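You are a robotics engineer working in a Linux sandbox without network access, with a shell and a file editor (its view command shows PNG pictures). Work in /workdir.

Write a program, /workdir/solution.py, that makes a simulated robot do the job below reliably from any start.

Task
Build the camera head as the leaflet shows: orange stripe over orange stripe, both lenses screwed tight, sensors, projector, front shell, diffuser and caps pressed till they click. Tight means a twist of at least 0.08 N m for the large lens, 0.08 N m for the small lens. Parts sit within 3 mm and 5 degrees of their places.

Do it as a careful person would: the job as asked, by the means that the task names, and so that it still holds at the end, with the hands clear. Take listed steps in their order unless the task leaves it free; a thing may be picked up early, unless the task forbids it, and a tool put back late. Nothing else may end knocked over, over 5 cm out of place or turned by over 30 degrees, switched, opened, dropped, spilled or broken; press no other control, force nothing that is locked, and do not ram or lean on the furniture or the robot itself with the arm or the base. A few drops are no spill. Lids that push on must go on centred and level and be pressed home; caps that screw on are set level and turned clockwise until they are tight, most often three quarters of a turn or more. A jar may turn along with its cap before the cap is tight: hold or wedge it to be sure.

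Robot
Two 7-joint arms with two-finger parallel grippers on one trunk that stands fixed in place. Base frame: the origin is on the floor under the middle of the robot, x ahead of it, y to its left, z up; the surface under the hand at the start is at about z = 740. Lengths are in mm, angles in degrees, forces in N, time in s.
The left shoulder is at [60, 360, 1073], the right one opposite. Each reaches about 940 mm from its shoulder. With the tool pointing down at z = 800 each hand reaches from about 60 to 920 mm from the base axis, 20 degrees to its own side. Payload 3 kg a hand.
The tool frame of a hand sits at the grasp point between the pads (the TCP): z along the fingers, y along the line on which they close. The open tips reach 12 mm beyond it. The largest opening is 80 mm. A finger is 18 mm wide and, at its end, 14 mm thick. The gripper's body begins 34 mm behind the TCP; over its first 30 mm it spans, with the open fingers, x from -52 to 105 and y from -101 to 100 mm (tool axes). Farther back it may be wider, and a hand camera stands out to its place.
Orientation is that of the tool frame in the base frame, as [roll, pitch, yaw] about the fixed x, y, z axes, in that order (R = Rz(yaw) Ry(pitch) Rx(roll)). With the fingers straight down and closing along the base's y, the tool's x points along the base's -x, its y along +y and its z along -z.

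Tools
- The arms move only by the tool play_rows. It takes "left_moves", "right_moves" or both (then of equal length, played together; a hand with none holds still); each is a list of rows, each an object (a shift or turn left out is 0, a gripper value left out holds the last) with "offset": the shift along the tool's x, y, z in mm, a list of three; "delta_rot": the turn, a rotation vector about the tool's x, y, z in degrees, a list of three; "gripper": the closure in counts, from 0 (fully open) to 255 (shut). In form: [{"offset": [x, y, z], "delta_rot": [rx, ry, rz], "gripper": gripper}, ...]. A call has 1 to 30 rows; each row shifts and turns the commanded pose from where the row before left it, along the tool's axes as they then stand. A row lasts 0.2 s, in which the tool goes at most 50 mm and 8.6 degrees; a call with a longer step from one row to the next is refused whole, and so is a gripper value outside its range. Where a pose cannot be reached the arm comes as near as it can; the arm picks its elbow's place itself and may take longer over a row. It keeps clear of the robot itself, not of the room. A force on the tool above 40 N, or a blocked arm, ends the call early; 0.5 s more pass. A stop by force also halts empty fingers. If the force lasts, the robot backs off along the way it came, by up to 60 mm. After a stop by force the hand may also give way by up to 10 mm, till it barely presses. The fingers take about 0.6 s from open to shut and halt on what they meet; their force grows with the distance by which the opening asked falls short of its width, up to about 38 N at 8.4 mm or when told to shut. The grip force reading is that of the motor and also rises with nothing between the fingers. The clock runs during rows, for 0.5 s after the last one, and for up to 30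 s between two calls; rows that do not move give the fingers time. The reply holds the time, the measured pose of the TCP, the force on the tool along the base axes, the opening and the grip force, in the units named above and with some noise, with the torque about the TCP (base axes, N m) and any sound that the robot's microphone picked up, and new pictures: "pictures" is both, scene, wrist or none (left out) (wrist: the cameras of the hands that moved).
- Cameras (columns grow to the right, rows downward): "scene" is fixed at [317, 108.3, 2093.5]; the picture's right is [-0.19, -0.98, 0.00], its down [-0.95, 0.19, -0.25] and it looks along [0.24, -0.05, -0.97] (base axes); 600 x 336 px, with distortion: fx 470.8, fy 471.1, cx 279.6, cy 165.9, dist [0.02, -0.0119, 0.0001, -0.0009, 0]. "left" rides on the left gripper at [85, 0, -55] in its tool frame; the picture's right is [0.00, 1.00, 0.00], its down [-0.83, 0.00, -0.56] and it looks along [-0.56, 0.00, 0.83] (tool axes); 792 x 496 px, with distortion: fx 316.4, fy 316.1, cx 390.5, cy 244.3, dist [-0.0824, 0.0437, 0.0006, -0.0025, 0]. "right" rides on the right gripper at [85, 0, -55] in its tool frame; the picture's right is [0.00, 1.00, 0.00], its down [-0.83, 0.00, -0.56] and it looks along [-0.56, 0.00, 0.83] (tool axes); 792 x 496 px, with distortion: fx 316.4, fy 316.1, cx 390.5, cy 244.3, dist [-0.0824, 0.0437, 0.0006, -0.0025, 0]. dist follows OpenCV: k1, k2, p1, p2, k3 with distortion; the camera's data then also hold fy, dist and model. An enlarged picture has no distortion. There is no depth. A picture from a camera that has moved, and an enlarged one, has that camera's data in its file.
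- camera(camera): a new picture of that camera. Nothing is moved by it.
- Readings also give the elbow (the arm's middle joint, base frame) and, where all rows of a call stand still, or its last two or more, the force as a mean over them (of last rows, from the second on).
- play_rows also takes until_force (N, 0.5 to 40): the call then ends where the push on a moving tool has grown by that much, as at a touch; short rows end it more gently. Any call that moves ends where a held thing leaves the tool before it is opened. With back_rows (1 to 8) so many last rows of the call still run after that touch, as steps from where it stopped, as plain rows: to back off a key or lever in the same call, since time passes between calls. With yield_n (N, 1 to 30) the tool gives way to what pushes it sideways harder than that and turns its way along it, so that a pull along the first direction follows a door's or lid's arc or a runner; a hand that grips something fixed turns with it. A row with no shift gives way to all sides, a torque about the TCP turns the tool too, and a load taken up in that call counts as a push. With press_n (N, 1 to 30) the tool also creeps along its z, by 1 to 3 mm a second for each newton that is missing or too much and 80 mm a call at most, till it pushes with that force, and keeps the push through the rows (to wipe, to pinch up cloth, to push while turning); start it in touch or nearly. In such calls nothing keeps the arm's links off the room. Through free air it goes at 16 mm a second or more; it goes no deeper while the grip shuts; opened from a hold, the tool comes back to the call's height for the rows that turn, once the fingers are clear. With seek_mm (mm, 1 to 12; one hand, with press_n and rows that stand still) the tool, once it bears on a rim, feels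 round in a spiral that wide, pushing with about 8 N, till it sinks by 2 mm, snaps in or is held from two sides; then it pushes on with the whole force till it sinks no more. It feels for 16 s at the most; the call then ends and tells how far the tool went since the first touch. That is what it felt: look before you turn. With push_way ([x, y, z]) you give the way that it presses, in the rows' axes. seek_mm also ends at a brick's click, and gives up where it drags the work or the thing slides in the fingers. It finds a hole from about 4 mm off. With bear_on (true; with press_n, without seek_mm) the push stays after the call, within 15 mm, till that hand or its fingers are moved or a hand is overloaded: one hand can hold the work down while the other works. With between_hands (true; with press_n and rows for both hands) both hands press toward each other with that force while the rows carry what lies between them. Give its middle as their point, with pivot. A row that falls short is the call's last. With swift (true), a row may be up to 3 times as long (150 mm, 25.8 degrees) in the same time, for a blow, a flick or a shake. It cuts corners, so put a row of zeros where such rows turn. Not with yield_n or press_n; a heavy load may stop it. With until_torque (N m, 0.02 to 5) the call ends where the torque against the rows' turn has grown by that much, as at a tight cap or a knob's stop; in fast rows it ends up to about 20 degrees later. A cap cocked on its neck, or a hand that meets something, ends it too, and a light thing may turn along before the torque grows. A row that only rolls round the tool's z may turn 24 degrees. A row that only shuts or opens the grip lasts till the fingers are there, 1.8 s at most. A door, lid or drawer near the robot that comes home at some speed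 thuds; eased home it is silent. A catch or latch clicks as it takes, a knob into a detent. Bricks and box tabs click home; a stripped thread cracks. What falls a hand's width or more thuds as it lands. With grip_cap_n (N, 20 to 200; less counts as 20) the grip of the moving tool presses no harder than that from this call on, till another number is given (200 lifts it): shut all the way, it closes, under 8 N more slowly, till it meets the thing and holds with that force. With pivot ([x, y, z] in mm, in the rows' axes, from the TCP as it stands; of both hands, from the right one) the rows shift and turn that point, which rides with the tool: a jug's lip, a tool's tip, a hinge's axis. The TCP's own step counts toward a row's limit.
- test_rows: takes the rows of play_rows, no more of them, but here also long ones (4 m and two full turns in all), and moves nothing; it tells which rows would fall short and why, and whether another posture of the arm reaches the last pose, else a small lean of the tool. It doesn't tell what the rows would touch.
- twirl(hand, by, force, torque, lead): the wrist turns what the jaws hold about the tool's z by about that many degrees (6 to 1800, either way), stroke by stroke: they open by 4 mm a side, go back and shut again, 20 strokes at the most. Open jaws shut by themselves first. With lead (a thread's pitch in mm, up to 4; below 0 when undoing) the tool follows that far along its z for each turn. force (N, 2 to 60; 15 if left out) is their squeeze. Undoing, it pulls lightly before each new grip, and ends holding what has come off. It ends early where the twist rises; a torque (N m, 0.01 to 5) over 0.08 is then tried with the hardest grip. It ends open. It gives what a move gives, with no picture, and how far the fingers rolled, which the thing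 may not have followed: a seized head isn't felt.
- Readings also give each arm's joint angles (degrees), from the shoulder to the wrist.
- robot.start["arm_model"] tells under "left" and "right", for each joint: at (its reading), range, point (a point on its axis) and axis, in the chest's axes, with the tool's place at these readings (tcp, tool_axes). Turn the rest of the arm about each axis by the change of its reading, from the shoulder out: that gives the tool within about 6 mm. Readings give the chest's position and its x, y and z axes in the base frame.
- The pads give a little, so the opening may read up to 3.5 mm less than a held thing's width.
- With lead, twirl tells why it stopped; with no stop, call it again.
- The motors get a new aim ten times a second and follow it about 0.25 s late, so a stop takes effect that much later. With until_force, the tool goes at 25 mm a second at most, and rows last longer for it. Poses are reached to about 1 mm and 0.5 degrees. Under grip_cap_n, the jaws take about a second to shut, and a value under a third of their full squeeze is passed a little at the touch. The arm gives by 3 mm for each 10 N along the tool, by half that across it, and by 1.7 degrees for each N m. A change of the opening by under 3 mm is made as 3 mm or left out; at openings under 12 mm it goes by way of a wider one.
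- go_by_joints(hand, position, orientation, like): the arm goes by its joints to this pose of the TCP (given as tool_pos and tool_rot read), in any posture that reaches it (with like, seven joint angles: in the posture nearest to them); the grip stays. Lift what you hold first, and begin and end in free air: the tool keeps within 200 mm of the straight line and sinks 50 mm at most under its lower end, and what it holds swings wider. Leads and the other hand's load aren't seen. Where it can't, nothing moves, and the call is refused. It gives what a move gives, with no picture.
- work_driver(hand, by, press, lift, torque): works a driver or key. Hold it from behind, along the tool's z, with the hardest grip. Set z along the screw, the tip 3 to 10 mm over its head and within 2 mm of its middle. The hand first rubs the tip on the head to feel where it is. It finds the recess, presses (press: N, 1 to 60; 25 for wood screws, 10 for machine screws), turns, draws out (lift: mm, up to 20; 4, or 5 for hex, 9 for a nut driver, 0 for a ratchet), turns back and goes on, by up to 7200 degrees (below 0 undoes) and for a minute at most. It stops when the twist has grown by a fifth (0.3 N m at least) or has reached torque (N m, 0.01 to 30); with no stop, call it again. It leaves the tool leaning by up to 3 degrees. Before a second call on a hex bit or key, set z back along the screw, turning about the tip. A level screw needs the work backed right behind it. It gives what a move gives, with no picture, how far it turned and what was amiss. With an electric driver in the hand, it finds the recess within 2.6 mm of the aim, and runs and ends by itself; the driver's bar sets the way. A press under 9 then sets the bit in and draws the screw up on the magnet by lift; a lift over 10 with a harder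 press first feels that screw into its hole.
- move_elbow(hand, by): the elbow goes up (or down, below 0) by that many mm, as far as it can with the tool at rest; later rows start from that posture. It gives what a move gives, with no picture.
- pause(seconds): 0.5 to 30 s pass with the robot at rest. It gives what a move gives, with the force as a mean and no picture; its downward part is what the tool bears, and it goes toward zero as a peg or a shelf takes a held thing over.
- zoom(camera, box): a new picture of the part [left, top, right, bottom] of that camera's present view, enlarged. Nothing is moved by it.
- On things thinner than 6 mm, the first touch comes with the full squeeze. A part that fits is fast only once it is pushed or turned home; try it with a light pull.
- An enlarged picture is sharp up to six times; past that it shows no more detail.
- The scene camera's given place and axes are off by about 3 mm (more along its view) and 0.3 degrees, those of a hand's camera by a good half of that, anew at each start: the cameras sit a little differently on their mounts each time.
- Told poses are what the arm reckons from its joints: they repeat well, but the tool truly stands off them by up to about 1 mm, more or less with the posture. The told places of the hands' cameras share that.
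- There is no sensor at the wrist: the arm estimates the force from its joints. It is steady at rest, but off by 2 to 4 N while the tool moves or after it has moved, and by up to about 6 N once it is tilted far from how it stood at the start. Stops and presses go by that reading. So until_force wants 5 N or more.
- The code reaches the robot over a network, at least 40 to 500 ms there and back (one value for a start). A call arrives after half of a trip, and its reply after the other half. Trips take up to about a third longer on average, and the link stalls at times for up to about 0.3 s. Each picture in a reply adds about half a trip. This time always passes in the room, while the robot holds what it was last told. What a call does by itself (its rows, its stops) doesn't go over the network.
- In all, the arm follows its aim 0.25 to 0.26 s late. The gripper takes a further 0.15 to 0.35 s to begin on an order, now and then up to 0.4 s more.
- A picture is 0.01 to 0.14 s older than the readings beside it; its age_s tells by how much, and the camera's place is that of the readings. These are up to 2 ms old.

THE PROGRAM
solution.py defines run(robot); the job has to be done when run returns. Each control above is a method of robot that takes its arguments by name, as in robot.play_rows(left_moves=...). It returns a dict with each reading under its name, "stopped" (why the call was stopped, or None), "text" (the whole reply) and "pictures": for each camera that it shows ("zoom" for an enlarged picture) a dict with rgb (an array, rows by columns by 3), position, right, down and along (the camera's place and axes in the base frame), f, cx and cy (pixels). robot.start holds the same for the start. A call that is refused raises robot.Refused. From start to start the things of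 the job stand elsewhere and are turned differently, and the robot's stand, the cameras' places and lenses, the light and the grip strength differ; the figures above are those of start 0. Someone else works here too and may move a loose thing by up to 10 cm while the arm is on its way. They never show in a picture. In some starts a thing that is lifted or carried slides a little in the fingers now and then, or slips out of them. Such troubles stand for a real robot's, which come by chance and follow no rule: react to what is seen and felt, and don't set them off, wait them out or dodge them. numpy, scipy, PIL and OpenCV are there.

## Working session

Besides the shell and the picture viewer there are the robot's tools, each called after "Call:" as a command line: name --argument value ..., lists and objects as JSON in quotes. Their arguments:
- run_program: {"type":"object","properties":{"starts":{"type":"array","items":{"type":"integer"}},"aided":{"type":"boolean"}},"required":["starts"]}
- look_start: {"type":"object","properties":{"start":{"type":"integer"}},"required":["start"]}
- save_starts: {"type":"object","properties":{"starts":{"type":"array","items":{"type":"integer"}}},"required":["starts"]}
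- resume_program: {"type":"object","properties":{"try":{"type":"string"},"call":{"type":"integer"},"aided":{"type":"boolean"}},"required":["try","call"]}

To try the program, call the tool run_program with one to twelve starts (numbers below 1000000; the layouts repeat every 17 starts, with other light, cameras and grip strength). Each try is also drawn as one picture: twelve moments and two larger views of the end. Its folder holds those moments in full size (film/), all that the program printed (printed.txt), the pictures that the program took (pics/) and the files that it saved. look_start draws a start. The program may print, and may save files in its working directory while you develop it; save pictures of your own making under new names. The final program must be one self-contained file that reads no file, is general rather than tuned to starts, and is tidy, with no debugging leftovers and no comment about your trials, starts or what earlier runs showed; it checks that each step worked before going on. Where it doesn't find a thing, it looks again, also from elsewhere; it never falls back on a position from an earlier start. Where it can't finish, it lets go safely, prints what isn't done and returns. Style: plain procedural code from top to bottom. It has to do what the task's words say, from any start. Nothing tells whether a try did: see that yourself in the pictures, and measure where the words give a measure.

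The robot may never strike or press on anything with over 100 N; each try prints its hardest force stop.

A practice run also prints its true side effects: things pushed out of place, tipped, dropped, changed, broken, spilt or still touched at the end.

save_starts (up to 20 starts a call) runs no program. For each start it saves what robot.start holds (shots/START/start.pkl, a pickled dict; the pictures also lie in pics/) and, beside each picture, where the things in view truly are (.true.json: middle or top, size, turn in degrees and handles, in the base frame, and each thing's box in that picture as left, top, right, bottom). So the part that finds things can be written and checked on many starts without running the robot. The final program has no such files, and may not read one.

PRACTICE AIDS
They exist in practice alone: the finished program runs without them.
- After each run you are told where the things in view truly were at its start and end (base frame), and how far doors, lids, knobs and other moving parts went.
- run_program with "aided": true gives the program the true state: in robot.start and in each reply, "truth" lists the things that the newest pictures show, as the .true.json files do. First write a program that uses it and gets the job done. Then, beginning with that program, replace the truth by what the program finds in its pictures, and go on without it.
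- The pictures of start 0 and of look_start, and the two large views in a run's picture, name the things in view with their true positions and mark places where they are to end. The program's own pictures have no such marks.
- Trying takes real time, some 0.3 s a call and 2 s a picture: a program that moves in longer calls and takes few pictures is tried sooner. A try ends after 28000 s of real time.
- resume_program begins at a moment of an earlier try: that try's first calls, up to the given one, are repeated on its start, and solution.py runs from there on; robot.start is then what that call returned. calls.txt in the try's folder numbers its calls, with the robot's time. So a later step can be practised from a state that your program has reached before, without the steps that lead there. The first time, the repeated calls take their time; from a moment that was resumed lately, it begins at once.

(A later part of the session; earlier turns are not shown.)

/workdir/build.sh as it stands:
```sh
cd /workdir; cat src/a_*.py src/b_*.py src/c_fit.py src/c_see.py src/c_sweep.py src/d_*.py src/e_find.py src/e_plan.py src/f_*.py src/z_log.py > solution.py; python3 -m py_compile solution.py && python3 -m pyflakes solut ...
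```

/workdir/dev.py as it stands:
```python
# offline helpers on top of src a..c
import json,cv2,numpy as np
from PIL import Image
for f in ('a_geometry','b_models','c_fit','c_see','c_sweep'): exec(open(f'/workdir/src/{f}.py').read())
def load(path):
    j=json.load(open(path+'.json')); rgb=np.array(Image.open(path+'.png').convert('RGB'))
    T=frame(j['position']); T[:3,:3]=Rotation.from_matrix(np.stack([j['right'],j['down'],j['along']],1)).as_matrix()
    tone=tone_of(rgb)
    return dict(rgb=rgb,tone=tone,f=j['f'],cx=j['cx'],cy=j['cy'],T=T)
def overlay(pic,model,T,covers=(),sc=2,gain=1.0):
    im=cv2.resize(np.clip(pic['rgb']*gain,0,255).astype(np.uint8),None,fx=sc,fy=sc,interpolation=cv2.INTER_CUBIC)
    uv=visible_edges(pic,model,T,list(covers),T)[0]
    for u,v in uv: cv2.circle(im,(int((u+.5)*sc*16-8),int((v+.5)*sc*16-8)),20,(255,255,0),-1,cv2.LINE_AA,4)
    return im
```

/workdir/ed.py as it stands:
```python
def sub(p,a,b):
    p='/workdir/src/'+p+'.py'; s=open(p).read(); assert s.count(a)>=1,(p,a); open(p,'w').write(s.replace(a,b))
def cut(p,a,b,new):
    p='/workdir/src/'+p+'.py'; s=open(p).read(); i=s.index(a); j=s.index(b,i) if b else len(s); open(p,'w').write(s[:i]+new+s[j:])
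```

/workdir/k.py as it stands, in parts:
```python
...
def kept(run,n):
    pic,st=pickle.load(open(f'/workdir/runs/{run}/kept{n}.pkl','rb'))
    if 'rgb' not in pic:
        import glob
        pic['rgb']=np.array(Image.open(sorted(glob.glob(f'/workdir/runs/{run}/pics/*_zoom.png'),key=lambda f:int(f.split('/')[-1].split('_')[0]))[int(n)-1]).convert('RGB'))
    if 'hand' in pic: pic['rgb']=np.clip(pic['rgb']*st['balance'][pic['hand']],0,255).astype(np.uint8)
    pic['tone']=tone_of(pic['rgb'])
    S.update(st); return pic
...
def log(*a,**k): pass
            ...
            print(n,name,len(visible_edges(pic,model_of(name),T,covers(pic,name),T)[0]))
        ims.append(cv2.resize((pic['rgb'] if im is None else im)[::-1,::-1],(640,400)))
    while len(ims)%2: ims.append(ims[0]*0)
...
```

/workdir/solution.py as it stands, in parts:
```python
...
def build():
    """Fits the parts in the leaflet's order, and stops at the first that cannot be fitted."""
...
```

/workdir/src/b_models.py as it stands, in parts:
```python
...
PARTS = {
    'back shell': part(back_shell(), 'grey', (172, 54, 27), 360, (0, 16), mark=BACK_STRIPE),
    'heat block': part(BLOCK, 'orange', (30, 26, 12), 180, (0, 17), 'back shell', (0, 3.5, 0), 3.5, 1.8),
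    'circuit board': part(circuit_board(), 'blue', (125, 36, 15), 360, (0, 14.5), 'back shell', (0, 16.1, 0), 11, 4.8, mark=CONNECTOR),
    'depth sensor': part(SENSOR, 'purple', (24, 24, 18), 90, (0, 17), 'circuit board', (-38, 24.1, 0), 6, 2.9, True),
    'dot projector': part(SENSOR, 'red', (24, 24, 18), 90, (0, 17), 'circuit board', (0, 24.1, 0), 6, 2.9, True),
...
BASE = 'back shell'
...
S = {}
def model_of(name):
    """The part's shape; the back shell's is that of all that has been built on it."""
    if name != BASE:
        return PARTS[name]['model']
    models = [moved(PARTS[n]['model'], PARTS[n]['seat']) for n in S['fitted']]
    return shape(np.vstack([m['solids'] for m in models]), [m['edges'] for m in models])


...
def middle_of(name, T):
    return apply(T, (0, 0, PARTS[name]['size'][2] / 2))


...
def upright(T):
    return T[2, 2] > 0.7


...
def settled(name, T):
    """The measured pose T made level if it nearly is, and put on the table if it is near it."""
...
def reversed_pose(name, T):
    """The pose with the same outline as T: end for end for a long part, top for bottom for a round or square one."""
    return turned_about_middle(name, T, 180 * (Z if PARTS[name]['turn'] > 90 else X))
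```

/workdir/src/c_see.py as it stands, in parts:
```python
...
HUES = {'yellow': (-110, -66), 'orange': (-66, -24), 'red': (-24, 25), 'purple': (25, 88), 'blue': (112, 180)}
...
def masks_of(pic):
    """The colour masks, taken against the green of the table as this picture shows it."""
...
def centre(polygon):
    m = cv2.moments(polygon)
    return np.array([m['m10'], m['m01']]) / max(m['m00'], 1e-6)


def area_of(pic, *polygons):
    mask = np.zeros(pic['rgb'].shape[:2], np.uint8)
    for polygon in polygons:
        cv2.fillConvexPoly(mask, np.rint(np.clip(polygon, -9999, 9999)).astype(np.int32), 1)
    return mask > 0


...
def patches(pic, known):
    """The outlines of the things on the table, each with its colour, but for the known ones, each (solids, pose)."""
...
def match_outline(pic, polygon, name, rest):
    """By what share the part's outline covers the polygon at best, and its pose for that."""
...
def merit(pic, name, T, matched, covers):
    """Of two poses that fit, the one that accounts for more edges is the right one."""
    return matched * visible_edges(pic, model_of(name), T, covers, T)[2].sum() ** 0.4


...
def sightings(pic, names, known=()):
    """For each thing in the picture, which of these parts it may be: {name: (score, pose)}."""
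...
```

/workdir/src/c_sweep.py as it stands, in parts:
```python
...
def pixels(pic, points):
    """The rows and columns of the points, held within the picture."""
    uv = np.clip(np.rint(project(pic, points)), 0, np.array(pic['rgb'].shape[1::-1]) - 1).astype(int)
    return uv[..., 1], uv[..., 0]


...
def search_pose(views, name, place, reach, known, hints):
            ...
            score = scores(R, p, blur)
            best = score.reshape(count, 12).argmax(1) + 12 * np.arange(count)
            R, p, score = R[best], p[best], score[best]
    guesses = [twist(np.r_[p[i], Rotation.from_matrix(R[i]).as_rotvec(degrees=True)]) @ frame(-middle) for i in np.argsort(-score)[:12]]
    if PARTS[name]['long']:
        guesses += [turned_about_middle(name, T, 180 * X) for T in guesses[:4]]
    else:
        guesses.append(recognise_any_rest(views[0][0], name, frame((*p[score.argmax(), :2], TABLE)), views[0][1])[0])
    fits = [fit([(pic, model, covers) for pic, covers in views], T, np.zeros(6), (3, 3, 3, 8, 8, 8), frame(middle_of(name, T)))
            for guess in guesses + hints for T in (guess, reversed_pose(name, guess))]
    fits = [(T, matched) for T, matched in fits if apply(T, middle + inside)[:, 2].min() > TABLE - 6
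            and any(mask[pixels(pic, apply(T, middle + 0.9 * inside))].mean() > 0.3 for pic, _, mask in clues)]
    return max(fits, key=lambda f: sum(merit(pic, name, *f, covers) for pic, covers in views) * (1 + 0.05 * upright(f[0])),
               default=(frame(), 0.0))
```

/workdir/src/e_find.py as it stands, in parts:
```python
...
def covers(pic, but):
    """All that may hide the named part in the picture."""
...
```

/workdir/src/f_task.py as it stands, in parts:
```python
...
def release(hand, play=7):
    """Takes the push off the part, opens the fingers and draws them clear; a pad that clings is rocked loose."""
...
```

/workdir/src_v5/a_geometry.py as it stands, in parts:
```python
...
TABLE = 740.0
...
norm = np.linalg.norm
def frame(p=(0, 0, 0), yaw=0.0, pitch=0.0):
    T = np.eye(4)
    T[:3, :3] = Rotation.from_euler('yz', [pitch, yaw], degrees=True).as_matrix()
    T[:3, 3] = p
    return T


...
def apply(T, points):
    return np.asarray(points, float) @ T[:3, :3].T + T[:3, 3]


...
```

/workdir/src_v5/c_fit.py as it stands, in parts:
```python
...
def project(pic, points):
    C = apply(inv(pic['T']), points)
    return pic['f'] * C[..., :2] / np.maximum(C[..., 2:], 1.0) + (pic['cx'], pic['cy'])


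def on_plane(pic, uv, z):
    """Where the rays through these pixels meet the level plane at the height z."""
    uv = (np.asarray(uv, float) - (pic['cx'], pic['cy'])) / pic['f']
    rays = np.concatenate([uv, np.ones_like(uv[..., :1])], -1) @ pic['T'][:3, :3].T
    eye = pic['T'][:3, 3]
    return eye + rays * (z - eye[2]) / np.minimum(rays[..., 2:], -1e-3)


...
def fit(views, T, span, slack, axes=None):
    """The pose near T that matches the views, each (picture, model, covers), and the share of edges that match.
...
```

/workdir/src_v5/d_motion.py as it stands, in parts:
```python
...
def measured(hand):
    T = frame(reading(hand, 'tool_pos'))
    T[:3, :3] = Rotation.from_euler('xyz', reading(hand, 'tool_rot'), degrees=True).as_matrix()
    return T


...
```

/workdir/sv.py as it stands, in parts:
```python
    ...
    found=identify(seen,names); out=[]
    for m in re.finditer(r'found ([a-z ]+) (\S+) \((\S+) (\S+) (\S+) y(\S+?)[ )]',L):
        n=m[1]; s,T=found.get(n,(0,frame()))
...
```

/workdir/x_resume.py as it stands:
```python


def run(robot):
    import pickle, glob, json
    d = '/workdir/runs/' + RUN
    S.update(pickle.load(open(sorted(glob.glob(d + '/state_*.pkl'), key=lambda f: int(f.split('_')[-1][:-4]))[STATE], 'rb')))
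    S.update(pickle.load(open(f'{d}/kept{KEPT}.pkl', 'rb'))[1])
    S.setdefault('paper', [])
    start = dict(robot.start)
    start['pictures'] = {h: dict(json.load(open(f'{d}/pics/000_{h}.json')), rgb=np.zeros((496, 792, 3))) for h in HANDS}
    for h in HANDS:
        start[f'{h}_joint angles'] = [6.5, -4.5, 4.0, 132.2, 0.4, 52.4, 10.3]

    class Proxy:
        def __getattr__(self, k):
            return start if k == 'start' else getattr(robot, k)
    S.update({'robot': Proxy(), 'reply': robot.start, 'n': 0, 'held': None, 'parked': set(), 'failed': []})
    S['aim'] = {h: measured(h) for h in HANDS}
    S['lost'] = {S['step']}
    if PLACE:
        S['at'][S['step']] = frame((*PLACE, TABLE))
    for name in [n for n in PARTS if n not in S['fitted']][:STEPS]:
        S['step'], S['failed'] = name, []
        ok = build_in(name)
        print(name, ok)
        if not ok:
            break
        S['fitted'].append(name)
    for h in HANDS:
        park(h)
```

```bash
cd /workdir && cat > e7.py <<'E'
from ed import *
cut('c_sweep',"    fits = [fit([(pic, model, covers)",None,'''    guesses = [T for guess in guesses + hints for T in (guess, reversed_pose(name, guess))]
    for count in (5, 1):
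        fits = [fit([(pic, model, covers) for pic, covers in views], T, np.zeros(6), (3, 3, 3, 8, 8, 8), frame(middle_of(name, T)))
                for T in guesses]
        fits = [(T, matched) for T, matched in fits if apply(T, middle + inside)[:, 2].min() > TABLE - 6
                and any(mask[pixels(pic, apply(T, middle + 0.9 * inside))].mean() > 0.3 for pic, _, mask in clues)]
        fits.sort(key=lambda f: -sum(merit(pic, name, *f, covers) for pic, covers in views) * (1 + 0.05 * upright(f[0])))
        guesses = [T for T, _ in fits[:count]]
    return fits[0] if fits else (frame(), 0.0)
''')
E
PYTHONPATH=/workdir python3 e7.py; sed -i 's/for count in (5, 1):/for _ in range(2):/; s/fits\[:count\]/fits[:5]/' src/c_sweep.py; sh build.sh
cat > sv2.py <<'E'
import sys,re,time,glob
sys.argv=['x']; __name__='lib'
exec(open('/workdir/k.py').read())
for r in ('046_start188','045_start179'):
    L=open(f'runs/{r}/log.txt').read().split('=====')[0]
    print([l for l in L.split('\n') if 'found large' in l or 'found small' in l])
    pics=[kept(r,n) for n in re.findall(r' look .*#(\d+)',L)]
    S['fitted']=[BASE]; names=[n for n in PARTS if 'large' in n or 'small' in n]
    for p in pics: print(p['n'],[{n:(round(s,2),*middle_of(n,T)[:2].round().tolist(),int(upright(T))) for n,(s,T) in m.items()} for m in sightings(p,names,[])])
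E
python3 sv2.py | sed 's/np.float64//g' | cut -c1-600
```

```text
['48 found large cap 0.92 (654.0 -36.4 740.0 y-0.0) 6', '48 found large lens 0.8 (731.1 -1.2 740.0 y0.0) 6', '48 found small cap 0.89 (750.9 -160.0 740.0 y0.0) 6', '48 found small lens 0.67 (683.5 -189.7 740.0 y0.0) 6']
5 [{'large lens': ((0.41), 657.0, -31.0, 0), 'large cap': ((0.91), 654.0, -36.0, 1), 'small cap': ((0.51), 654.0, -34.0, 0)}, {'small cap': ((0.49), 731.0, 2.0, 0)}, {'large cap': ((0.31), 753.0, -158.0, 1), 'small cap': ((0.88), 751.0, -160.0, 1)}]
6 []
7 [{'large lens': ((0.4), 645.0, -31.0, 0), 'large cap': ((0.84), 654.0, -36.0, 1), 'small cap': ((0.6), 651.0, -34.0, 1)}]
8 [{'large lens': ((0.41), 653.0, -40.0, 0), 'large cap': ((0.87), 654.0, -37.0, 1), 'small cap': ((0.33), 655.0, -43.0, 0)}, {'small lens': ((0.48), 684.0, -191.0, 0)}, {'large lens': ((0.74), 731.0, -1.0, 1), 'large cap': ((0.35), 730.0, -2.0, 0), 'small cap': ((0.38), 732.0, 12.0, 1)}, {'small cap': ((0.5), 731.0, -4.0, 0)}, {'small cap': ((0.74), 751.0, -161.0, 1)}]
9 [{'large lens': ((0.33), 650.0, -45.0, 0), 'large cap': ((0.82), 654.0, -37.0, 1), 'small cap': ((0.5), 654.0, -40.0, 1)}, {'small lens': ((0.43), 683.0, -187.0, 1)}, {'small cap': ((0.73), 751.0, -161.0, 1)}]
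10 [{'large lens': ((0.43), 646.0, -39.0, 0), 'large cap': ((0.76), 654.0, -37.0, 1), 'small cap': ((0.48), 651.0, -39.0, 0)}]
['40 found large lens 0.75 (733.1 -39.9 740.0 y0.0) 6', '40 found large cap 0.86 (747.4 -113.0 740.0 y0.0) 6', '40 found small cap 0.83 (819.2 -131.7 740.0 y0.0) 6', '40 found small lens 0.67 (638.3 -205.8 752.0 y-47.5 lean90) 6']
5 [{'large cap': ((0.32), 733.0, -33.0, 0), 'small cap': ((0.45), 734.0, -36.0, 0)}, {'large lens': ((0.41), 742.0, -105.0, 0), 'large cap': ((0.86), 747.0, -113.0, 1), 'small cap': ((0.53), 747.0, -110.0, 1)}, {'small cap': ((0.83), 819.0, -132.0, 1)}]
6 []
7 []
8 [{'small lens': ((0.66), 648.0, -217.0, 0)}, {'small cap': ((0.4), 731.0, -43.0, 0)}, {'large lens': ((0.46), 743.0, -118.0, 1), 'large cap': ((0.82), 747.0, -113.0, 1), 'small cap': ((0.46), 745.0, -110.0, 1)}, {'large cap': ((0.39), 815.0, -138.0, 0), 'small cap': ((0.76), 819.0, -132.0, 1)}]
9 [{'small lens': ((0.54), 648.0, -217.0, 0)}, {'large lens': ((0.73), 732.0, -40.0, 1), 'small cap': ((0.39), 737.0, -32.0, 0)}, {'large lens': ((0.39), 738.0, -118.0, 0), 'large cap': ((0.8), 746.0, -114.0, 1), 'small cap': ((0.48), 743.0, -117.0, 0)}, {'small cap': ((0.7), 817.0, -132.0, 1)}]
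10 []
```

```bash
cd /workdir && sed -i "s/np.clip(pic\['rgb'\]\*st\['balance'\]\[pic\['hand'\]\],0,255).astype(np.uint8)/(pic['rgb']*st['balance'][pic['hand']]).astype(np.float32)/; s/cv2.resize((pic\['rgb'\] if im is None else im)/cv2.resize((np.clip(pic['rgb'],0,255).astype(np.uint8) if im is None else im)/" k.py && python3 sv2.py | sed 's/np.float64//g' | grep -o "^[0-9]* \|'large lens': ([^}]*1)" | cut -c1-60 | tr '\n' ' '; python3 k.py 046_start188 5,8,9,10
```

```text
5  'large lens': ((0.41), 657.0, -31.0, 0), 'large cap': ((0.92 'large lens': ((0.8), 731.0, -1.0, 1), 'large cap': ((0.44), 6  7  'large lens': ((0.5), 645.0, -31.0, 0), 'large cap': ((0.85) 8  'large lens': ((0.34), 656.0, -46.0, 1), 'large cap': ((0.87 'large lens': ((0.74), 731.0, -1.0, 1), 'large cap': ((0.34) 9  'large lens': ((0.32), 650.0, -45.0, 0), 'large cap': ((0.82 10  'large lens': ((0.42), 646.0, -39.0, 0), 'large cap': ((0.76 5  'large lens': ((0.74), 734.0, -40.0, 1), 'large cap': ((0.42 'large lens': ((0.42), 742.0, -105.0, 0), 'large cap': ((0.8 6  7  8  'large lens': ((0.75), 733.0, -40.0, 1), 'large cap': ((0.46 'large lens': ((0.46), 743.0, -118.0, 1), 'large cap': ((0.8 9  'large lens': ((0.73), 732.0, -40.0, 1), 'large cap': ((0.31 'large lens': ((0.39), 738.0, -118.0, 0), 'large cap': ((0.8 10  
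```

View /workdir/pics/a.png

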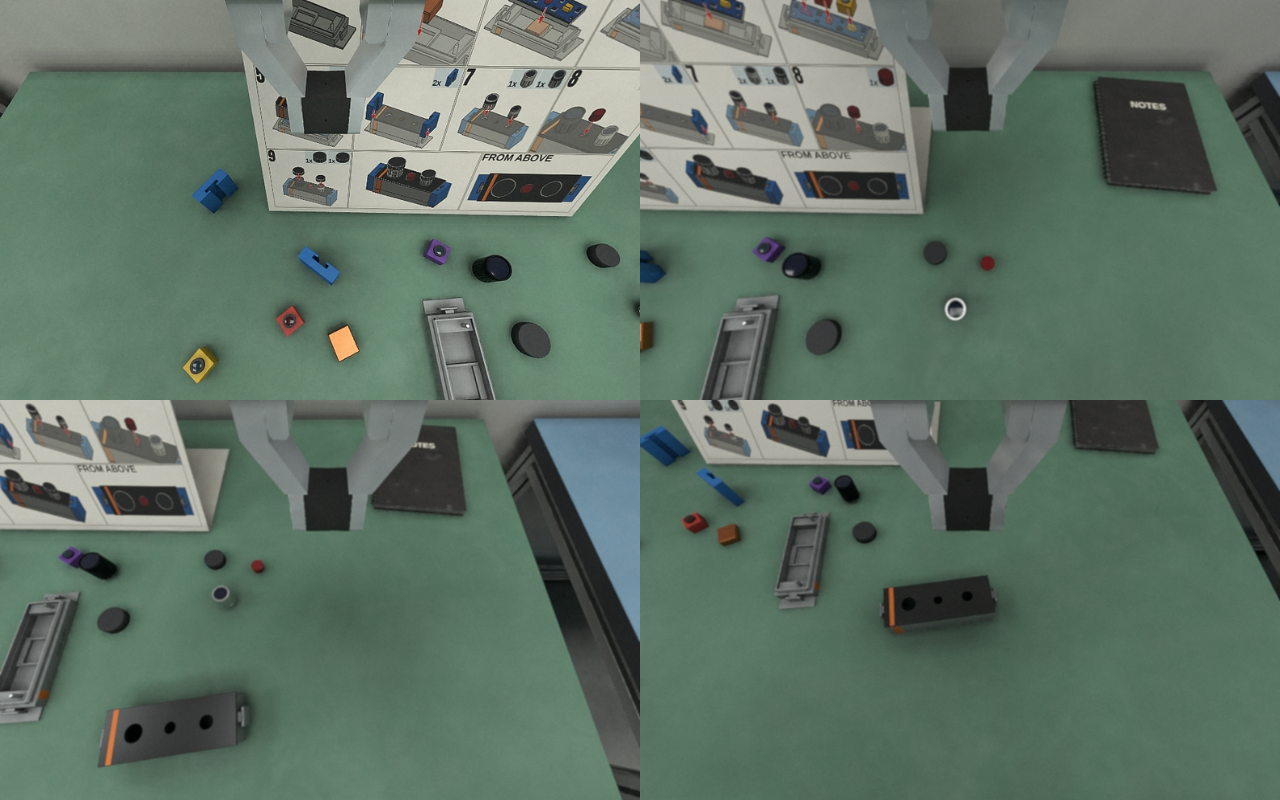

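```bash
cd /workdir && cat > sv3.py <<'E'
import sys,re,time,glob
sys.argv=['x']; __name__='lib'
exec(open('/workdir/k.py').read())
for r,n,c in (('046_start188',5,(731,-1)),('045_start179',5,(733,-40)),('045_start179',8,(733,-40))):
  for q in (0,1):
    pic=kept(r,n); S['fitted']=[BASE]
    if q: pic['rgb']=np.clip(pic['rgb'],0,255).astype(np.uint8)
    u=project(pic,np.array([[*c,758.]]))[0]
    for poly,col in patches(pic,[]):
        if norm(centre(poly)-u)<25:
            a=area_of(pic,poly); print(r,n,q,col,round(cv2.contourArea(poly)),{k:round(float(m[a].mean()),2) for k,m in masks_of(pic).items() if m[a].any()},round(match_outline(pic,poly,'large lens',frame())[0],2), pic['rgb'][a].mean(0).round(1))
E
python3 sv3.py
```

```text
046_start188 5 0 black 1222 {'blue': 0.11, 'dark': 1.0, 'thing': 0.97} 0.91 [21.2 26.3 29.4]
046_start188 5 1 blue 1222 {'blue': 0.3, 'dark': 1.0, 'thing': 0.97} 0.91 [20.4 26.3 28.7]
046_start188 5 1 blue 430 {'blue': 0.83, 'dark': 1.0, 'thing': 1.0} 0.0 [29.5 34.6 45.3]
046_start188 5 1 black 552 {'blue': 0.03, 'dark': 0.99, 'thing': 0.99} 0.42 [15.2 21.9 19.2]
045_start179 5 0 black 1298 {'blue': 0.11, 'dark': 1.0, 'thing': 0.97} 0.9 [18.4 23.2 26.1]
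045_start179 5 0 blue 310 {'blue': 0.37, 'dark': 1.0, 'thing': 1.0} 0.0 [27.2 31.1 43.4]
045_start179 5 0 black 770 {'blue': 0.04, 'dark': 1.0, 'thing': 0.97} 0.54 [14.7 20.  19.2]
045_start179 5 1 blue 1298 {'blue': 0.22, 'dark': 1.0, 'thing': 0.97} 0.9 [17.5 23.2 25.9]
045_start179 5 1 blue 435 {'blue': 0.62, 'dark': 1.0, 'thing': 1.0} 0.0 [26.6 31.1 42.9]
045_start179 5 1 black 688 {'blue': 0.04, 'dark': 1.0, 'thing': 0.97} 0.48 [12.3 18.7 16.8]
045_start179 8 0 black 1000 {'blue': 0.03, 'white': 0.0, 'dark': 0.97, 'thing': 0.97} 0.85 [28.2 33.2 36.4]
045_start179 8 1 blue 1000 {'blue': 0.22, 'white': 0.0, 'dark': 0.97, 'thing': 0.97} 0.85 [27.2 33.2 35.8]
045_start179 8 1 blue 342 {'blue': 0.59, 'dark': 1.0, 'thing': 1.0} 0.0 [30.6 35.  45.1]
045_start179 8 1 black 491 {'blue': 0.07, 'dark': 1.0, 'thing': 1.0} 0.42 [18.8 25.8 24.7]
```

```bash
cd /workdir && cat > sv4.py <<'E'
import sys,re,time,glob,collections
sys.argv=['x']; __name__='lib'
exec(open('/workdir/k.py').read())
R=collections.defaultdict(list)
for f in sorted(glob.glob('runs/04[256]_*/log.txt')):
    r=f.split('/')[1]; L=open(f).read().split('=====')[0]
    P={m[1]:np.array([float(m[3]),float(m[4]),740+PARTS[m[1]]['size'][2]/2]) for m in re.finditer(r'found ([a-z ]+) (\S+) \((\S+) (\S+) (\S+) y(\S+?)[ )]',L)}
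    for n in re.findall(r' look .*#(\d+)',L):
        pic=kept(r,n); best={}
        for poly,col in patches(pic,[]):
            for name,c in P.items():
                if norm(on_plane(pic,centre(poly),c[2])-c)<8 and cv2.contourArea(poly)>best.get(name,(0,))[0]:
                    a=area_of(pic,poly)&masks_of(pic)['thing']; sh={k:masks_of(pic)[k][a].mean() for k in HUES}
                    best[name]=cv2.contourArea(poly),sh
        for name,(a,sh) in best.items(): R[name].append(sh.get(PARTS[name]['colour'],max(sh.values())))
for k,v in R.items(): print(k,len(v),np.percentile(v,[0,2,10,50,90,98,100]).round(2))
E
python3 sv4.py
```

```text
dot projector 83 [0.71 0.71 0.72 0.75 0.77 0.78 0.78]
depth sensor 116 [0.65 0.66 0.68 0.69 0.71 0.72 0.72]
colour sensor 74 [0.79 0.81 0.82 0.86 0.89 0.91 0.91]
first bumper 74 [0.94 0.95 0.97 0.99 1.   1.   1.  ]
large lens 86 [0.   0.   0.   0.03 0.11 0.15 0.19]
circuit board 67 [0.6  0.61 0.66 0.73 0.83 0.86 0.86]
second bumper 68 [0.93 0.96 0.98 0.99 1.   1.   1.  ]
heat block 92 [0.28 0.7  0.73 0.8  0.86 0.87 0.94]
diffuser 80 [0.6  0.62 0.65 0.7  0.74 0.77 0.78]
large cap 88 [0. 0. 0. 0. 0. 0. 0.]
small lens 45 [0.   0.   0.   0.01 0.04 0.1  0.17]
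small cap 67 [0. 0. 0. 0. 0. 0. 0.]
front shell 50 [0.   0.05 0.06 0.07 0.09 0.1  0.1 ]
back shell 37 [0.   0.   0.   0.   0.01 0.01 0.01]
```

```bash
cd /workdir && PYTHONPATH=/workdir python3 -c "
from ed import *
sub('c_see','shares[main] > 0.22','shares[main] > 0.35')" && cat > res.sh <<'E'
# res.sh RUN KEPT [steps] [extra file]: build a solution.py that goes on from that kept picture of the run
cd /workdir; sh build.sh; cat x_resume.py >> solution.py
echo "RUN, STATE, KEPT, PLACE, STEPS = '$1', -1, $2, (), ${3:-1}" >> solution.py; [ -n "$4" ] && cat $4 >> solution.py; python3 -m py_compile solution.py
E
python3 - <<'E'
s=open('/workdir/x_resume.py').read()
s=s.replace("    for name in [n for n in PARTS","    if 'extra' in globals():\n        extra(d)\n    for name in [n for n in PARTS")
open('/workdir/x_resume.py','w').write(s)
E
awk '$2>470 && $2<484' runs/046_start186/calls.txt; ls runs/046_start186/state*; sh res.sh 046_start186 78; tail -3 solution.py
```

```text
297 470.4 s play_rows
298 472.1 s play_rows
299 472.2 s zoom
300 473.8 s play_rows
301 475.4 s play_rows
302 476.4 s play_rows
303 477.6 s play_rows
304 478.7 s play_rows
305 482.0 s play_rows
306 482.1 s zoom
307 483.9 s play_rows
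308 483.9 s zoom
runs/046_start186/state_160.pkl
runs/046_start186/state_199.pkl
runs/046_start186/state_292.pkl
runs/046_start186/state_365.pkl
runs/046_start186/state_450.pkl
runs/046_start186/state_48.pkl


RUN, STATE, KEPT, PLACE, STEPS = '046_start186', -1, 78, (), 1
```

Call:
resume_program --try "046_start186" --call 303

```text
start 186: the program ran to its end; ended at 770 s after 149 calls; force stops 0; side effects: none; picture: runs/047_start186/film.png
truly, at the start (base frame, mm): camera back shell middle [686.0, -34.0, 753.0], turned -179.0 degrees; copper heat block middle [602.0, 314.0, 746.0], turned -161.0 degrees; circuit board middle [584.0, 122.0, 747.0], turned -23.0 degrees; end bumper middle [664.0, 238.0, 762.0], turned -114.0 degrees; end bumper middle [661.0, 309.0, 762.0], turned 167.0 degrees; depth sensor middle [779.0, 116.0, 749.0], turned -62.0 degrees; dot projector middle [831.0, 145.0, 749.0], turned -109.0 degrees; colour sensor middle [749.0, 365.0, 749.0], turned -98.0 degrees; camera front shell middle [492.0, -162.0, 758.0], turned -123.0 degrees; large lens middle [658.0, -104.0, 758.0], turned -93.0 degrees; large lens cap middle [765.0, -152.0, 746.0], turned -13.0 degrees; small lens middle [665.0, -245.0, 755.0], turned -53.0 degrees; small lens cap middle [763.0, -252.0, 746.0], turned -80.0 degrees; projector diffuser middle [688.0, -341.0, 747.0], turned -75.0 degrees; leaflet middle [971.0, 106.0, 873.0], turned -91.0 degrees
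truly, at the end (base frame, mm): camera back shell middle [686.0, -36.0, 753.0], turned -178.0 degrees; copper heat block middle [685.0, -36.0, 750.0], turned -178.0 degrees; circuit board middle [686.0, -36.0, 763.0], turned -178.0 degrees; end bumper middle [664.0, 238.0, 762.0], turned -114.0 degrees; end bumper middle [661.0, 309.0, 762.0], turned 167.0 degrees; depth sensor middle [724.0, -35.0, 773.0], turned 2.0 degrees; dot projector middle [686.0, -36.0, 773.0], turned 2.0 degrees; colour sensor middle [648.0, -37.0, 773.0], turned 2.0 degrees; camera front shell middle [686.0, -36.0, 772.0], turned -178.0 degrees; large lens middle [658.0, -104.0, 758.0], turned -93.0 degrees; large lens cap middle [765.0, -152.0, 746.0], turned -13.0 degrees; small lens middle [665.0, -245.0, 755.0], turned -53.0 degrees; small lens cap middle [763.0, -252.0, 746.0], turned -80.0 degrees; projector diffuser middle [688.0, -341.0, 747.0], turned -75.0 degrees
front shell True
```

```bash
cd /workdir; cut -c1-170 runs/047_start186/log.txt
```

```text
490 close front shell 0.96 [573.6 -228 758.6] (573.4 -227.9 776.6 y-127.3) #1
490 close front shell 0.96 [573.6 -228 758.6] (573.4 -227.9 776.6 y-127.3) #2
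490 close front shell 0.96 [573.6 -228 758.6] (573.4 -227.9 776.6 y-127.3) #3
516 close front shell 0.96 [572.7 -228.8 758.3] (572.7 -228.8 776.3 y52.5) #4
516 close front shell 0.96 [572.7 -228.8 758.3] (572.7 -228.8 776.3 y52.5) #5
516 close front shell 0.96 [572.7 -228.8 758.3] (572.7 -228.8 776.3 y52.5) #6
516 plan front shell False 5.2 right (0, 180)
535 inspect front shell 0.98 (573.0 -228.5 776.0 y52.5) [-0.5 -0.1 0] #7
540 at grip True [-0.11 0.16 -0.23] #8
543 gripped 53.8 31.4
543 in hand 0.84 0.91 [-0.16 0.02 0.25] #9
545 set down front shell (500.0 80.0 776.0 y52.6)
548 in hand 0.84 0.89 [-0.29 0.06 0.25] #10
555 lifted -0.1 0.2
555 clings? 0.92 [0.3 0.3] #11
557 plan front shell True 40.7 left (-180, 148)
568 inspect front shell 0.97 (500.8 80.9 776.0 y52.5) [-1.2 -0.1 0.1] #12
576 gripped 53.8 31.0
576 in hand 0.43 0.79 [-0.53 -5.61 -3.29] #13
576 SLID front shell [-0.5 -0.1 -5.6 -0.2 -3.3 0] True
578 set down front shell (489.0 65.8 816.5 y52.2 lean90)
582 in hand 0.83 0.71 [0.09 0.05 0.1] #14
588 lifted 2.4 1.6
588 clings? 0.16 [0.36 0.39] #15
590 plan front shell True 34.6 left (-180, 58)
595 any rest 0.39 0.31 (517.7 100.3 816.5 y-127.9 lean90)
595 inspect front shell 0.39 (498.6 74.4 816.5 y-128.6 lean90) [0 -2.4 180] #16
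612 close front shell 0.97 [564.8 162.2 758.2] (564.6 162.2 776.2 y52.3) #17
612 close front shell 0.97 [564.8 162.2 758.2] (564.6 162.2 776.2 y52.3) #18
612 close front shell 0.97 [564.8 162.2 758.2] (564.6 162.2 776.2 y52.3) #19
633 close front shell 0.96 [564.8 162.3 758.8] (564.8 162.3 776.8 y52.3) #20
633 close front shell 0.96 [564.8 162.3 758.8] (564.8 162.3 776.8 y52.3) #21
633 close front shell 0.96 [564.8 162.3 758.8] (564.8 162.3 776.8 y52.3) #22
633 plan front shell True 45.3 right (0, 148)
650 ELBOW left [125.8, 39.8, -135.7, 163.1, 33.9, 53.2, -39.4]
655 now [10.2, -33.6, -27.1, 164.4, -20.0, 48.1, 0.8] (379.5 440.6 970.1 y-0.0)
660 inspect front shell 0.98 (565.4 161.8 776.0 y52.1) [0 -0.7 0.1] #23
668 gripped 53.8 30.7
668 in hand 0.81 0.78 [-0.2 -0.98 -0.39] #24
670 set down front shell (489.1 94.4 816.5 y127.1 lean90)
676 in hand 0.79 0.79 [-0.32 -1.26 -0.64] #25
683 lifted 0.4 0.9
683 clings? 0.71 [0.39 0.36] #26
684 plan front shell True 34.2 right (0, 58)
689 inspect front shell 0.86 (489.5 94.2 816.5 y127.3 lean90) [0 -0.2 0] #27
697 gripped 54.0 30.8
697 in hand 0.94 0.94 [-0.9 0.02 0.31] #28
699 set down front shell (500.0 80.0 740.0 y127.2)
703 in hand 0.97 0.97 [-1.01 0.3 0.3] #29
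710 lifted -1.3 -0.4
710 clings? 0.96 [0.38 0.37] #30
712 plan front shell True 4.9 right (0, 0)
716 inspect front shell 0.95 (499.7 80.2 740.0 y127.0) [0.4 0.1 -0.2] #31
721 at grip True [-0.08 0.23 -0.22] #32
724 gripped 53.8 30.9
724 in hand 0.96 0.97 [-0.07 0.01 0.42] #33
730 inspect back shell 0.93 (685.4 -34.5 740.0 y-178.2) [1.5 0.8 0.9] #34
732 inspect back shell 0.91 (686.2 -34.8 740.0 y-179.2) [-0.8 0.3 -1] #35
732 seat 0.61 [0.9 -0.42 -0.37 1.11] #35
735 in hand 0.92 0.92 [-0.15 0.21 0.39] #36
739 touch (0.0, 0.0) 4.44 [0.71 0.35] [0.91 0.45] [-0.3 -1.4 0.2] False
743 touch (0.0, 0.7) 4.54 [0.08 0.45] [0.48 0.45] [0.5 0.6 -2.2] False
747 touch (0.0, -0.7) 6.14 [-0.07 0.55] [0.73 0.75] [-1.8 -1.5 1.2] False
748 in hand 0.92 0.92 [-0.16 0.21 0.47] #37
752 touch (0.8, 0.0) 1.64 [0.21 0.68] [0.91 0.38] [-1.1 0.4 0.9] False
758 pressed [-2.5 -2.6 21.2] 11.9 True
758 home front shell 0.34 True
762 lifted 1.9 -2.1
762 clings? 0.9 [0.34 0.28] #38
```

View /workdir/runs/047_start186/film.png

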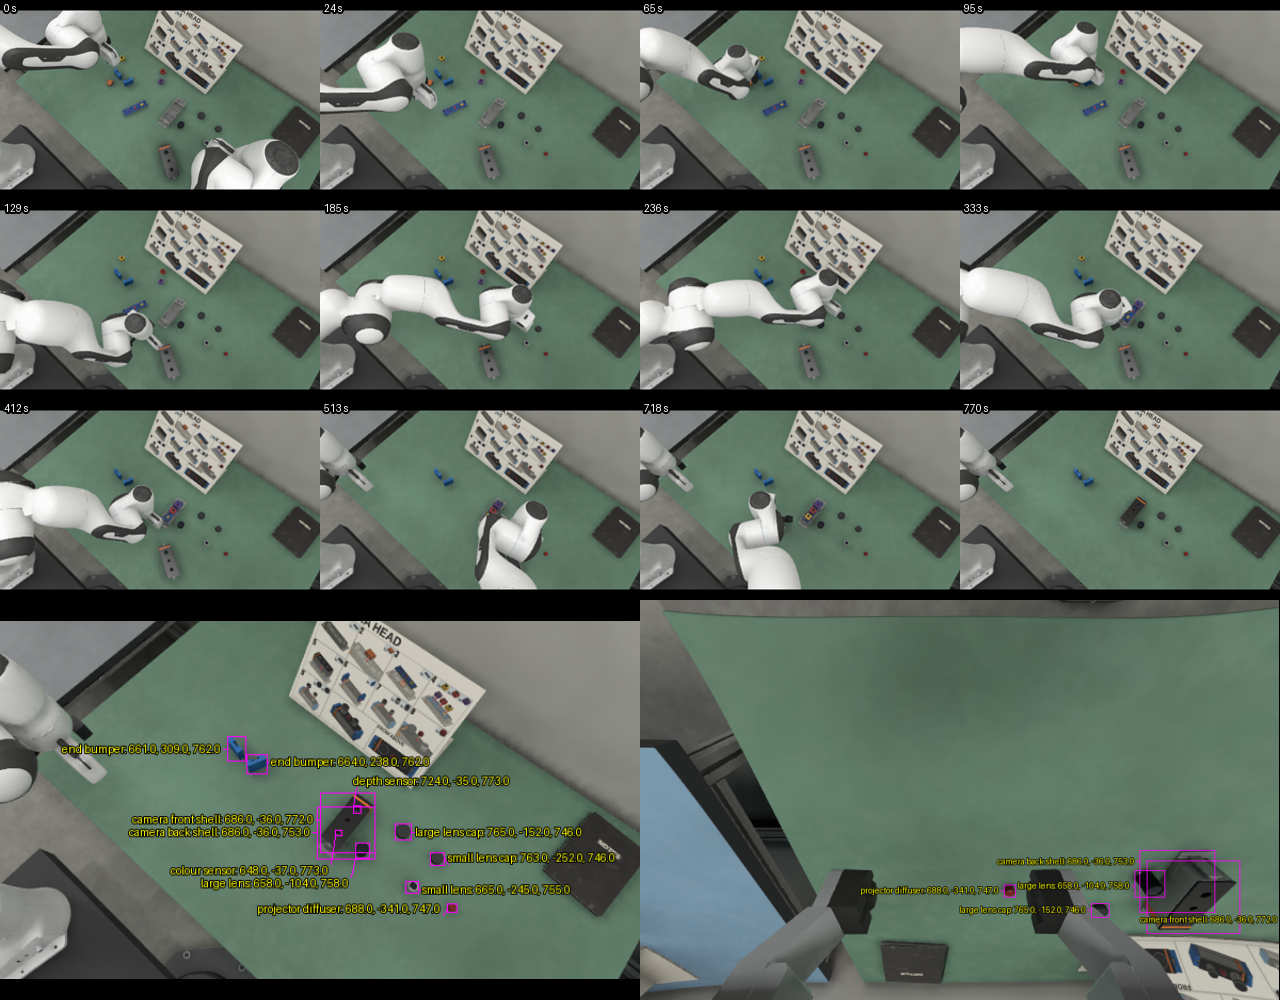

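```bash
cd /workdir && cat > kh.py <<'E'
import sys
A=sys.argv[1:]; sys.argv=['x']; __name__='lib'
exec(open('/workdir/k.py').read())
ims=[]
for n in A[1].split(','):
    pic=kept(A[0],n); im=np.clip(pic['rgb'],0,255).astype(np.uint8)
    if S['held']:
        name=S['held'][0]; im=overlay(pic,model_of(name),pic['tool']@S['seen'],covers(pic,name),sc=1)
    ims.append(cv2.resize(im[::-1,::-1],(640,400)))
while len(ims)%2: ims.append(ims[0]*0)
Image.fromarray(np.vstack([np.hstack(ims[i:i+2]) for i in range(0,len(ims),2)])).save('pics/a.png')
E
python3 kh.py 047_start186 13,14,15,24,25,26
```

```text
(no output)
```

View /workdir/pics/a.png

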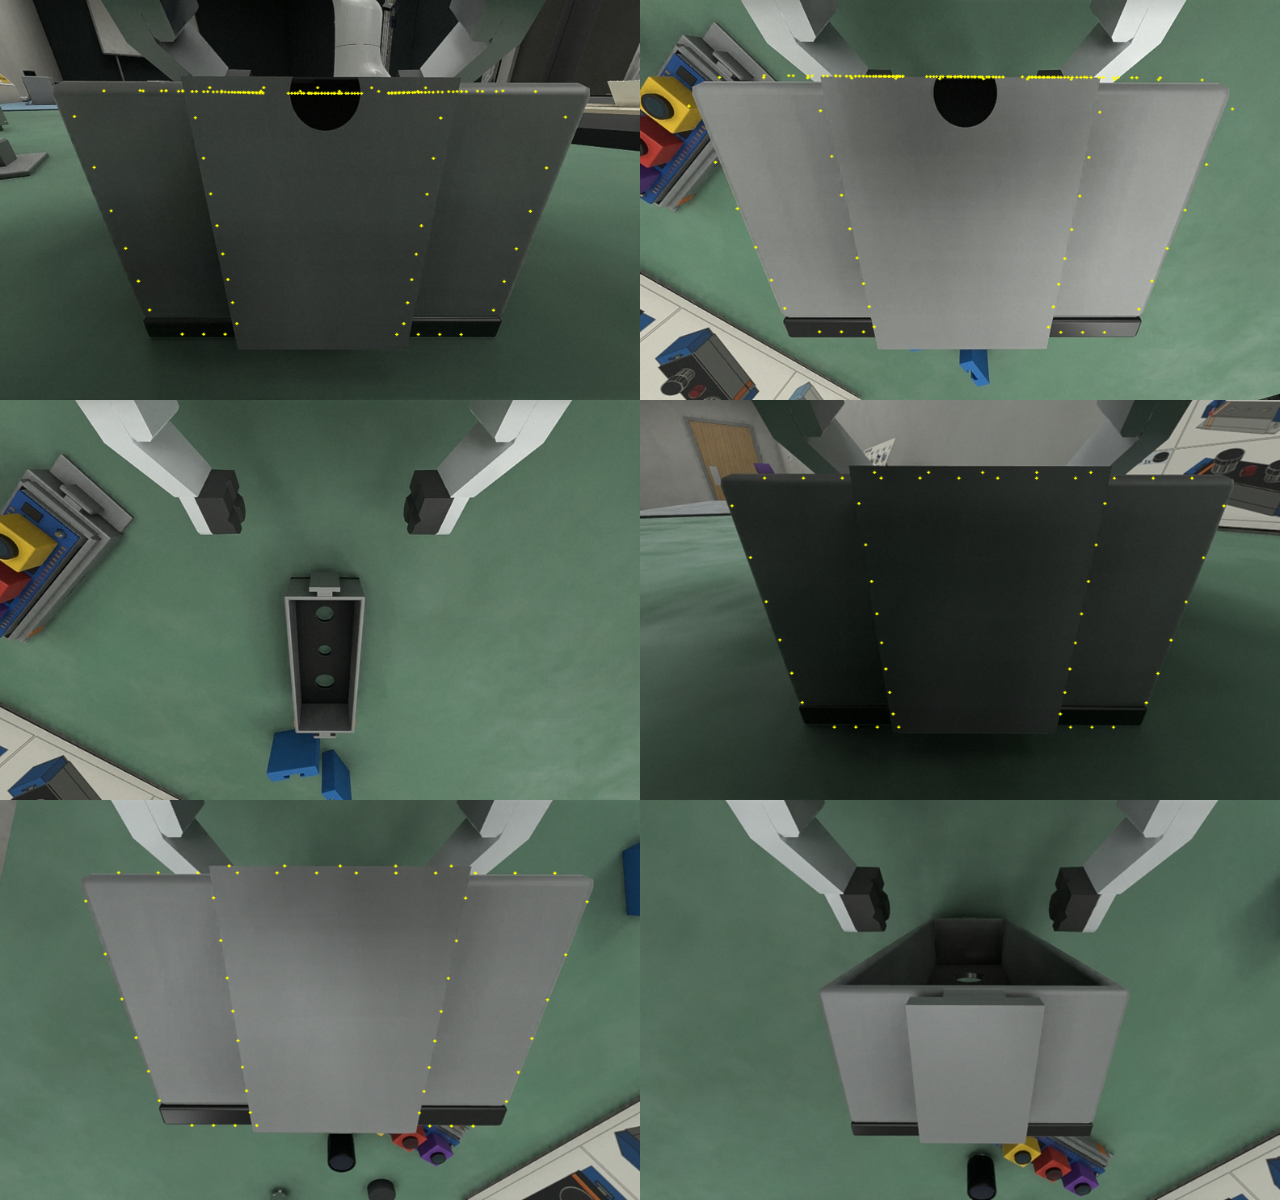

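```bash
cd /workdir && PYTHONPATH=/workdir python3 -c "
from ed import *
sub('e_plan','''        yaws, depth = [headings[0], headings[0] + 180], 2  # the pads have to meet the shell's open rim
''','''        yaws, ahead = [headings[0], headings[0] + 180], 0.3 * PARTS[name]['size'][0]
        depth = 2  # the pads have to meet the shell's open rim
''')" && cat > x_cling.py <<'E'


def extra(d):
    import pickle
    S['held'] = pickle.load(open(f'{d}/kept54.pkl', 'rb'))[1]['held']
    S['lost'] = set(); S['parked'] = {'left'}
    T = measured('right') @ S['held'][1]
    release('right', 12)
    S['at']['front shell'] = settled('front shell', T)
E
sh res.sh 046_start184 54 1 x_cling.py
```

```text
(no output)
```

Call:
resume_program --try "046_start184" --call 215

```text
start 184: the program ran to its end; ended at 479 s after 39 calls; force stops 0; side effects: none; picture: runs/048_start184/film.png
truly, at the start (base frame, mm): camera back shell middle [655.0, -22.0, 753.0], turned 84.0 degrees; copper heat block middle [616.0, 119.0, 746.0], turned 60.0 degrees; circuit board middle [520.0, -196.0, 747.0], turned 108.0 degrees; end bumper middle [691.0, -210.0, 762.0], turned -166.0 degrees; end bumper middle [495.0, 24.0, 762.0], turned -146.0 degrees; depth sensor middle [760.0, 38.0, 749.0], turned -65.0 degrees; dot projector middle [683.0, 110.0, 749.0], turned -101.0 degrees; colour sensor middle [614.0, 201.0, 749.0], turned 79.0 degrees; camera front shell middle [507.0, -375.0, 758.0], turned -121.0 degrees; large lens middle [600.0, -191.0, 758.0], turned -112.0 degrees; large lens cap middle [752.0, -217.0, 746.0], turned -69.0 degrees; small lens middle [620.0, -262.0, 755.0], turned -58.0 degrees; small lens cap middle [783.0, -349.0,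 746.0], turned -73.0 degrees; projector diffuser middle [599.0, -384.0, 747.0], turned 54.0 degrees
truly, at the end (base frame, mm): camera back shell middle [652.0, -22.0, 753.0], turned 84.0 degrees; copper heat block middle [652.0, -23.0, 750.0], turned -96.0 degrees; circuit board middle [652.0, -23.0, 763.0], turned 84.0 degrees; end bumper middle [691.0, -210.0, 762.0], turned -166.0 degrees; end bumper middle [495.0, 24.0, 762.0], turned -146.0 degrees; depth sensor middle [648.0, -60.0, 773.0], turned -96.0 degrees; dot projector middle [652.0, -23.0, 773.0], turned -96.0 degrees; colour sensor middle [656.0, 15.0, 773.0], turned 84.0 degrees; camera front shell middle [652.0, -22.0, 772.0], turned 84.0 degrees; large lens middle [600.0, -191.0, 758.0], turned -112.0 degrees; large lens cap middle [752.0, -217.0, 746.0], turned -69.0 degrees; small lens middle [620.0, -262.0, 755.0], turned -58.0 degrees; small lens cap middle [783.0, -349.0, 746.0], turned -73.0 degrees; projector diffuser middle [599.0, -384.0, 747.0], turned 54.0 degrees
front shell True
```

```bash
cd /workdir; cut -c1-170 runs/048_start184/log.txt; sh res.sh 046_start184 56 1; awk '$2>418 && $2<436' runs/046_start184/calls.txt
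```

```text
412 lifted -0.2 -0.6
412 clings? 0.33 [0.25 0.93] #1
412 CLINGS
418 lifted -0.2 -0.9
418 clings? 0.52 [0.34 0.31] #2
420 plan front shell True 9.2 right (0, 0)
428 inspect front shell 0.98 (458.6 -135.9 740.0 y-171.0) [0 -5.1 -0.3] #3
434 at grip True [-0.1 0.07 -0.41] #4
438 gripped 53.8 43.8
438 in hand 0.86 0.86 [0.28 0.22 0.2] #5
446 inspect back shell 0.88 (655.7 -22.9 740.0 y84.2) [1 -0.3 0] #6
449 inspect back shell 0.89 (655.5 -22.9 740.0 y84.2) [0 0.2 0] #7
449 seat 0.87 [-0.04 -0.09 0.07 -0.01] #7
453 in hand 0.9 0.9 [0.38 0.07 0.03] #8
459 touch (0.0, 0.0) 1.03 [-0.48 -0.03] [0.12 0.47] [2 -0.6 1.2] False
467 pressed [-3 -1.4 22.4] 12.1 True
467 home front shell -0.07 True
472 lifted 0.0 -0.5
472 clings? 0.88 [0.34 0.24] #9
219 419.2 s play_rows
220 419.5 s zoom
221 421.8 s play_rows
222 428.9 s play_rows
223 429.3 s zoom
224 431.5 s play_rows
225 431.9 s zoom
226 434.0 s play_rows
227 434.4 s zoom
```

Call:
resume_program --try "046_start184" --call 223

```text
start 184: the program ran to its end; ended at 613 s after 82 calls; force stops 0; side effects: none; picture: runs/049_start184/film.png
truly, at the start (base frame, mm): camera back shell middle [655.0, -22.0, 753.0], turned 84.0 degrees; copper heat block middle [616.0, 119.0, 746.0], turned 60.0 degrees; circuit board middle [520.0, -196.0, 747.0], turned 108.0 degrees; end bumper middle [691.0, -210.0, 762.0], turned -166.0 degrees; end bumper middle [495.0, 24.0, 762.0], turned -146.0 degrees; depth sensor middle [760.0, 38.0, 749.0], turned -65.0 degrees; dot projector middle [683.0, 110.0, 749.0], turned -101.0 degrees; colour sensor middle [614.0, 201.0, 749.0], turned 79.0 degrees; camera front shell middle [507.0, -375.0, 758.0], turned -121.0 degrees; large lens middle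 [600.0, -191.0, 758.0], turned -112.0 degrees; large lens cap middle [752.0, -217.0, 746.0], turned -69.0 degrees; small lens middle [620.0, -262.0, 755.0], turned -58.0 degrees; small lens cap middle [783.0, -349.0, 746.0], turned -73.0 degrees; projector diffuser middle [599.0, -384.0, 747.0], turned 54.0 degrees
truly, at the end (base frame, mm): camera back shell middle [656.0, -23.0, 753.0], turned 84.0 degrees; circuit board middle [656.0, -23.0, 763.0], turned 84.0 degrees; end bumper middle [691.0, -210.0, 762.0], turned -166.0 degrees; end bumper middle [495.0, 24.0, 762.0], turned -146.0 degrees; depth sensor middle [652.0, -61.0, 773.0], turned -96.0 degrees; dot projector middle [656.0, -23.0, 773.0], turned -96.0 degrees; colour sensor middle [659.0, 15.0, 773.0], turned 84.0 degrees; camera front shell middle [656.0, -23.0, 772.0], turned 84.0 degrees; large lens middle [600.0, -191.0, 758.0], turned -112.0 degrees; large lens cap middle [752.0, -217.0, 746.0], turned -69.0 degrees; small lens middle [620.0, -262.0, 755.0], turned -58.0 degrees; small lens cap middle [783.0, -349.0, 746.0], turned -73.0 degrees; projector diffuser middle [599.0, -384.0, 747.0], turned 54.0 degrees
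front shell True
```

```bash
cd /workdir; cut -c1-170 runs/049_start184/log.txt | awk '!s[$1 $2]++'
```

```text
445 close front shell 0.85 [420.6 -188.3 765.8] (418.4 -170.5 765.0 y17.0 lean88) #1
467 close front shell 0.91 [419.5 -187.2 767.1] (417.3 -169.3 767.0 y46.6 lean90) #4
467 plan front shell True 50.4 left (90, 90)
489 inspect front shell 0.84 (416.8 -169.1 767.0 y-105.4 lean90) [-0.5 0 0] #7
499 gripped 35.8 43.9
499 in hand 0.84 0.88 [-0.28 -1.14 -0.97] #8
501 set down front shell (450.5 -124.7 816.5 y121.9 lean90)
506 in hand 0.84 0.84 [-0.19 -0.79 -0.69] #9
515 lifted -0.1 -1.0
515 clings? 0.87 [0.41 0.49] #10
517 plan front shell True 40.5 right (0, 58)
530 inspect front shell 0.82 (450.5 -124.6 816.5 y121.1 lean90) [0 0 0] #11
541 gripped 53.9 43.7
541 in hand 0.91 0.91 [-0.5 -0.01 0.08] #12
543 set down front shell (460.0 -140.0 740.0 y121.1)
548 in hand 0.95 0.95 [-0.28 -0.07 -0.13] #13
557 lifted 1.9 0.8
557 clings? 0.97 [0.35 0.38] #14
559 plan front shell True 1.9 right (0, 0)
564 inspect front shell 0.95 (460.5 -139.5 740.0 y120.9) [0.2 -0.7 -0.2] #15
570 at grip True [-0.04 -0.06 -0.33] #16
574 gripped 53.9 43.7
574 in hand 0.91 0.91 [0.1 0.16 0.05] #17
580 inspect back shell 0.84 (655.4 -23.2 740.0 y84.2) [0.7 0 0] #18
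584 inspect back shell 0.84 (655.7 -22.8 740.0 y84.2) [0.4 -0.3 0] #19
584 seat 0.83 [-0.15 0.08 -0.37 -0.02] #19
587 in hand 0.93 0.91 [0.2 0.12 -0.04] #20
593 touch (0.0, 0.0) 1.74 [-0.22 0.15] [0.08 0.15] [1.5 1 1.1] False
601 pressed [-3.6 -2 21.4] 11.7 True
601 home front shell 0.24 True
606 lifted 0.7 -1.2
606 clings? 0.91 [0.31 0.31] #21
```

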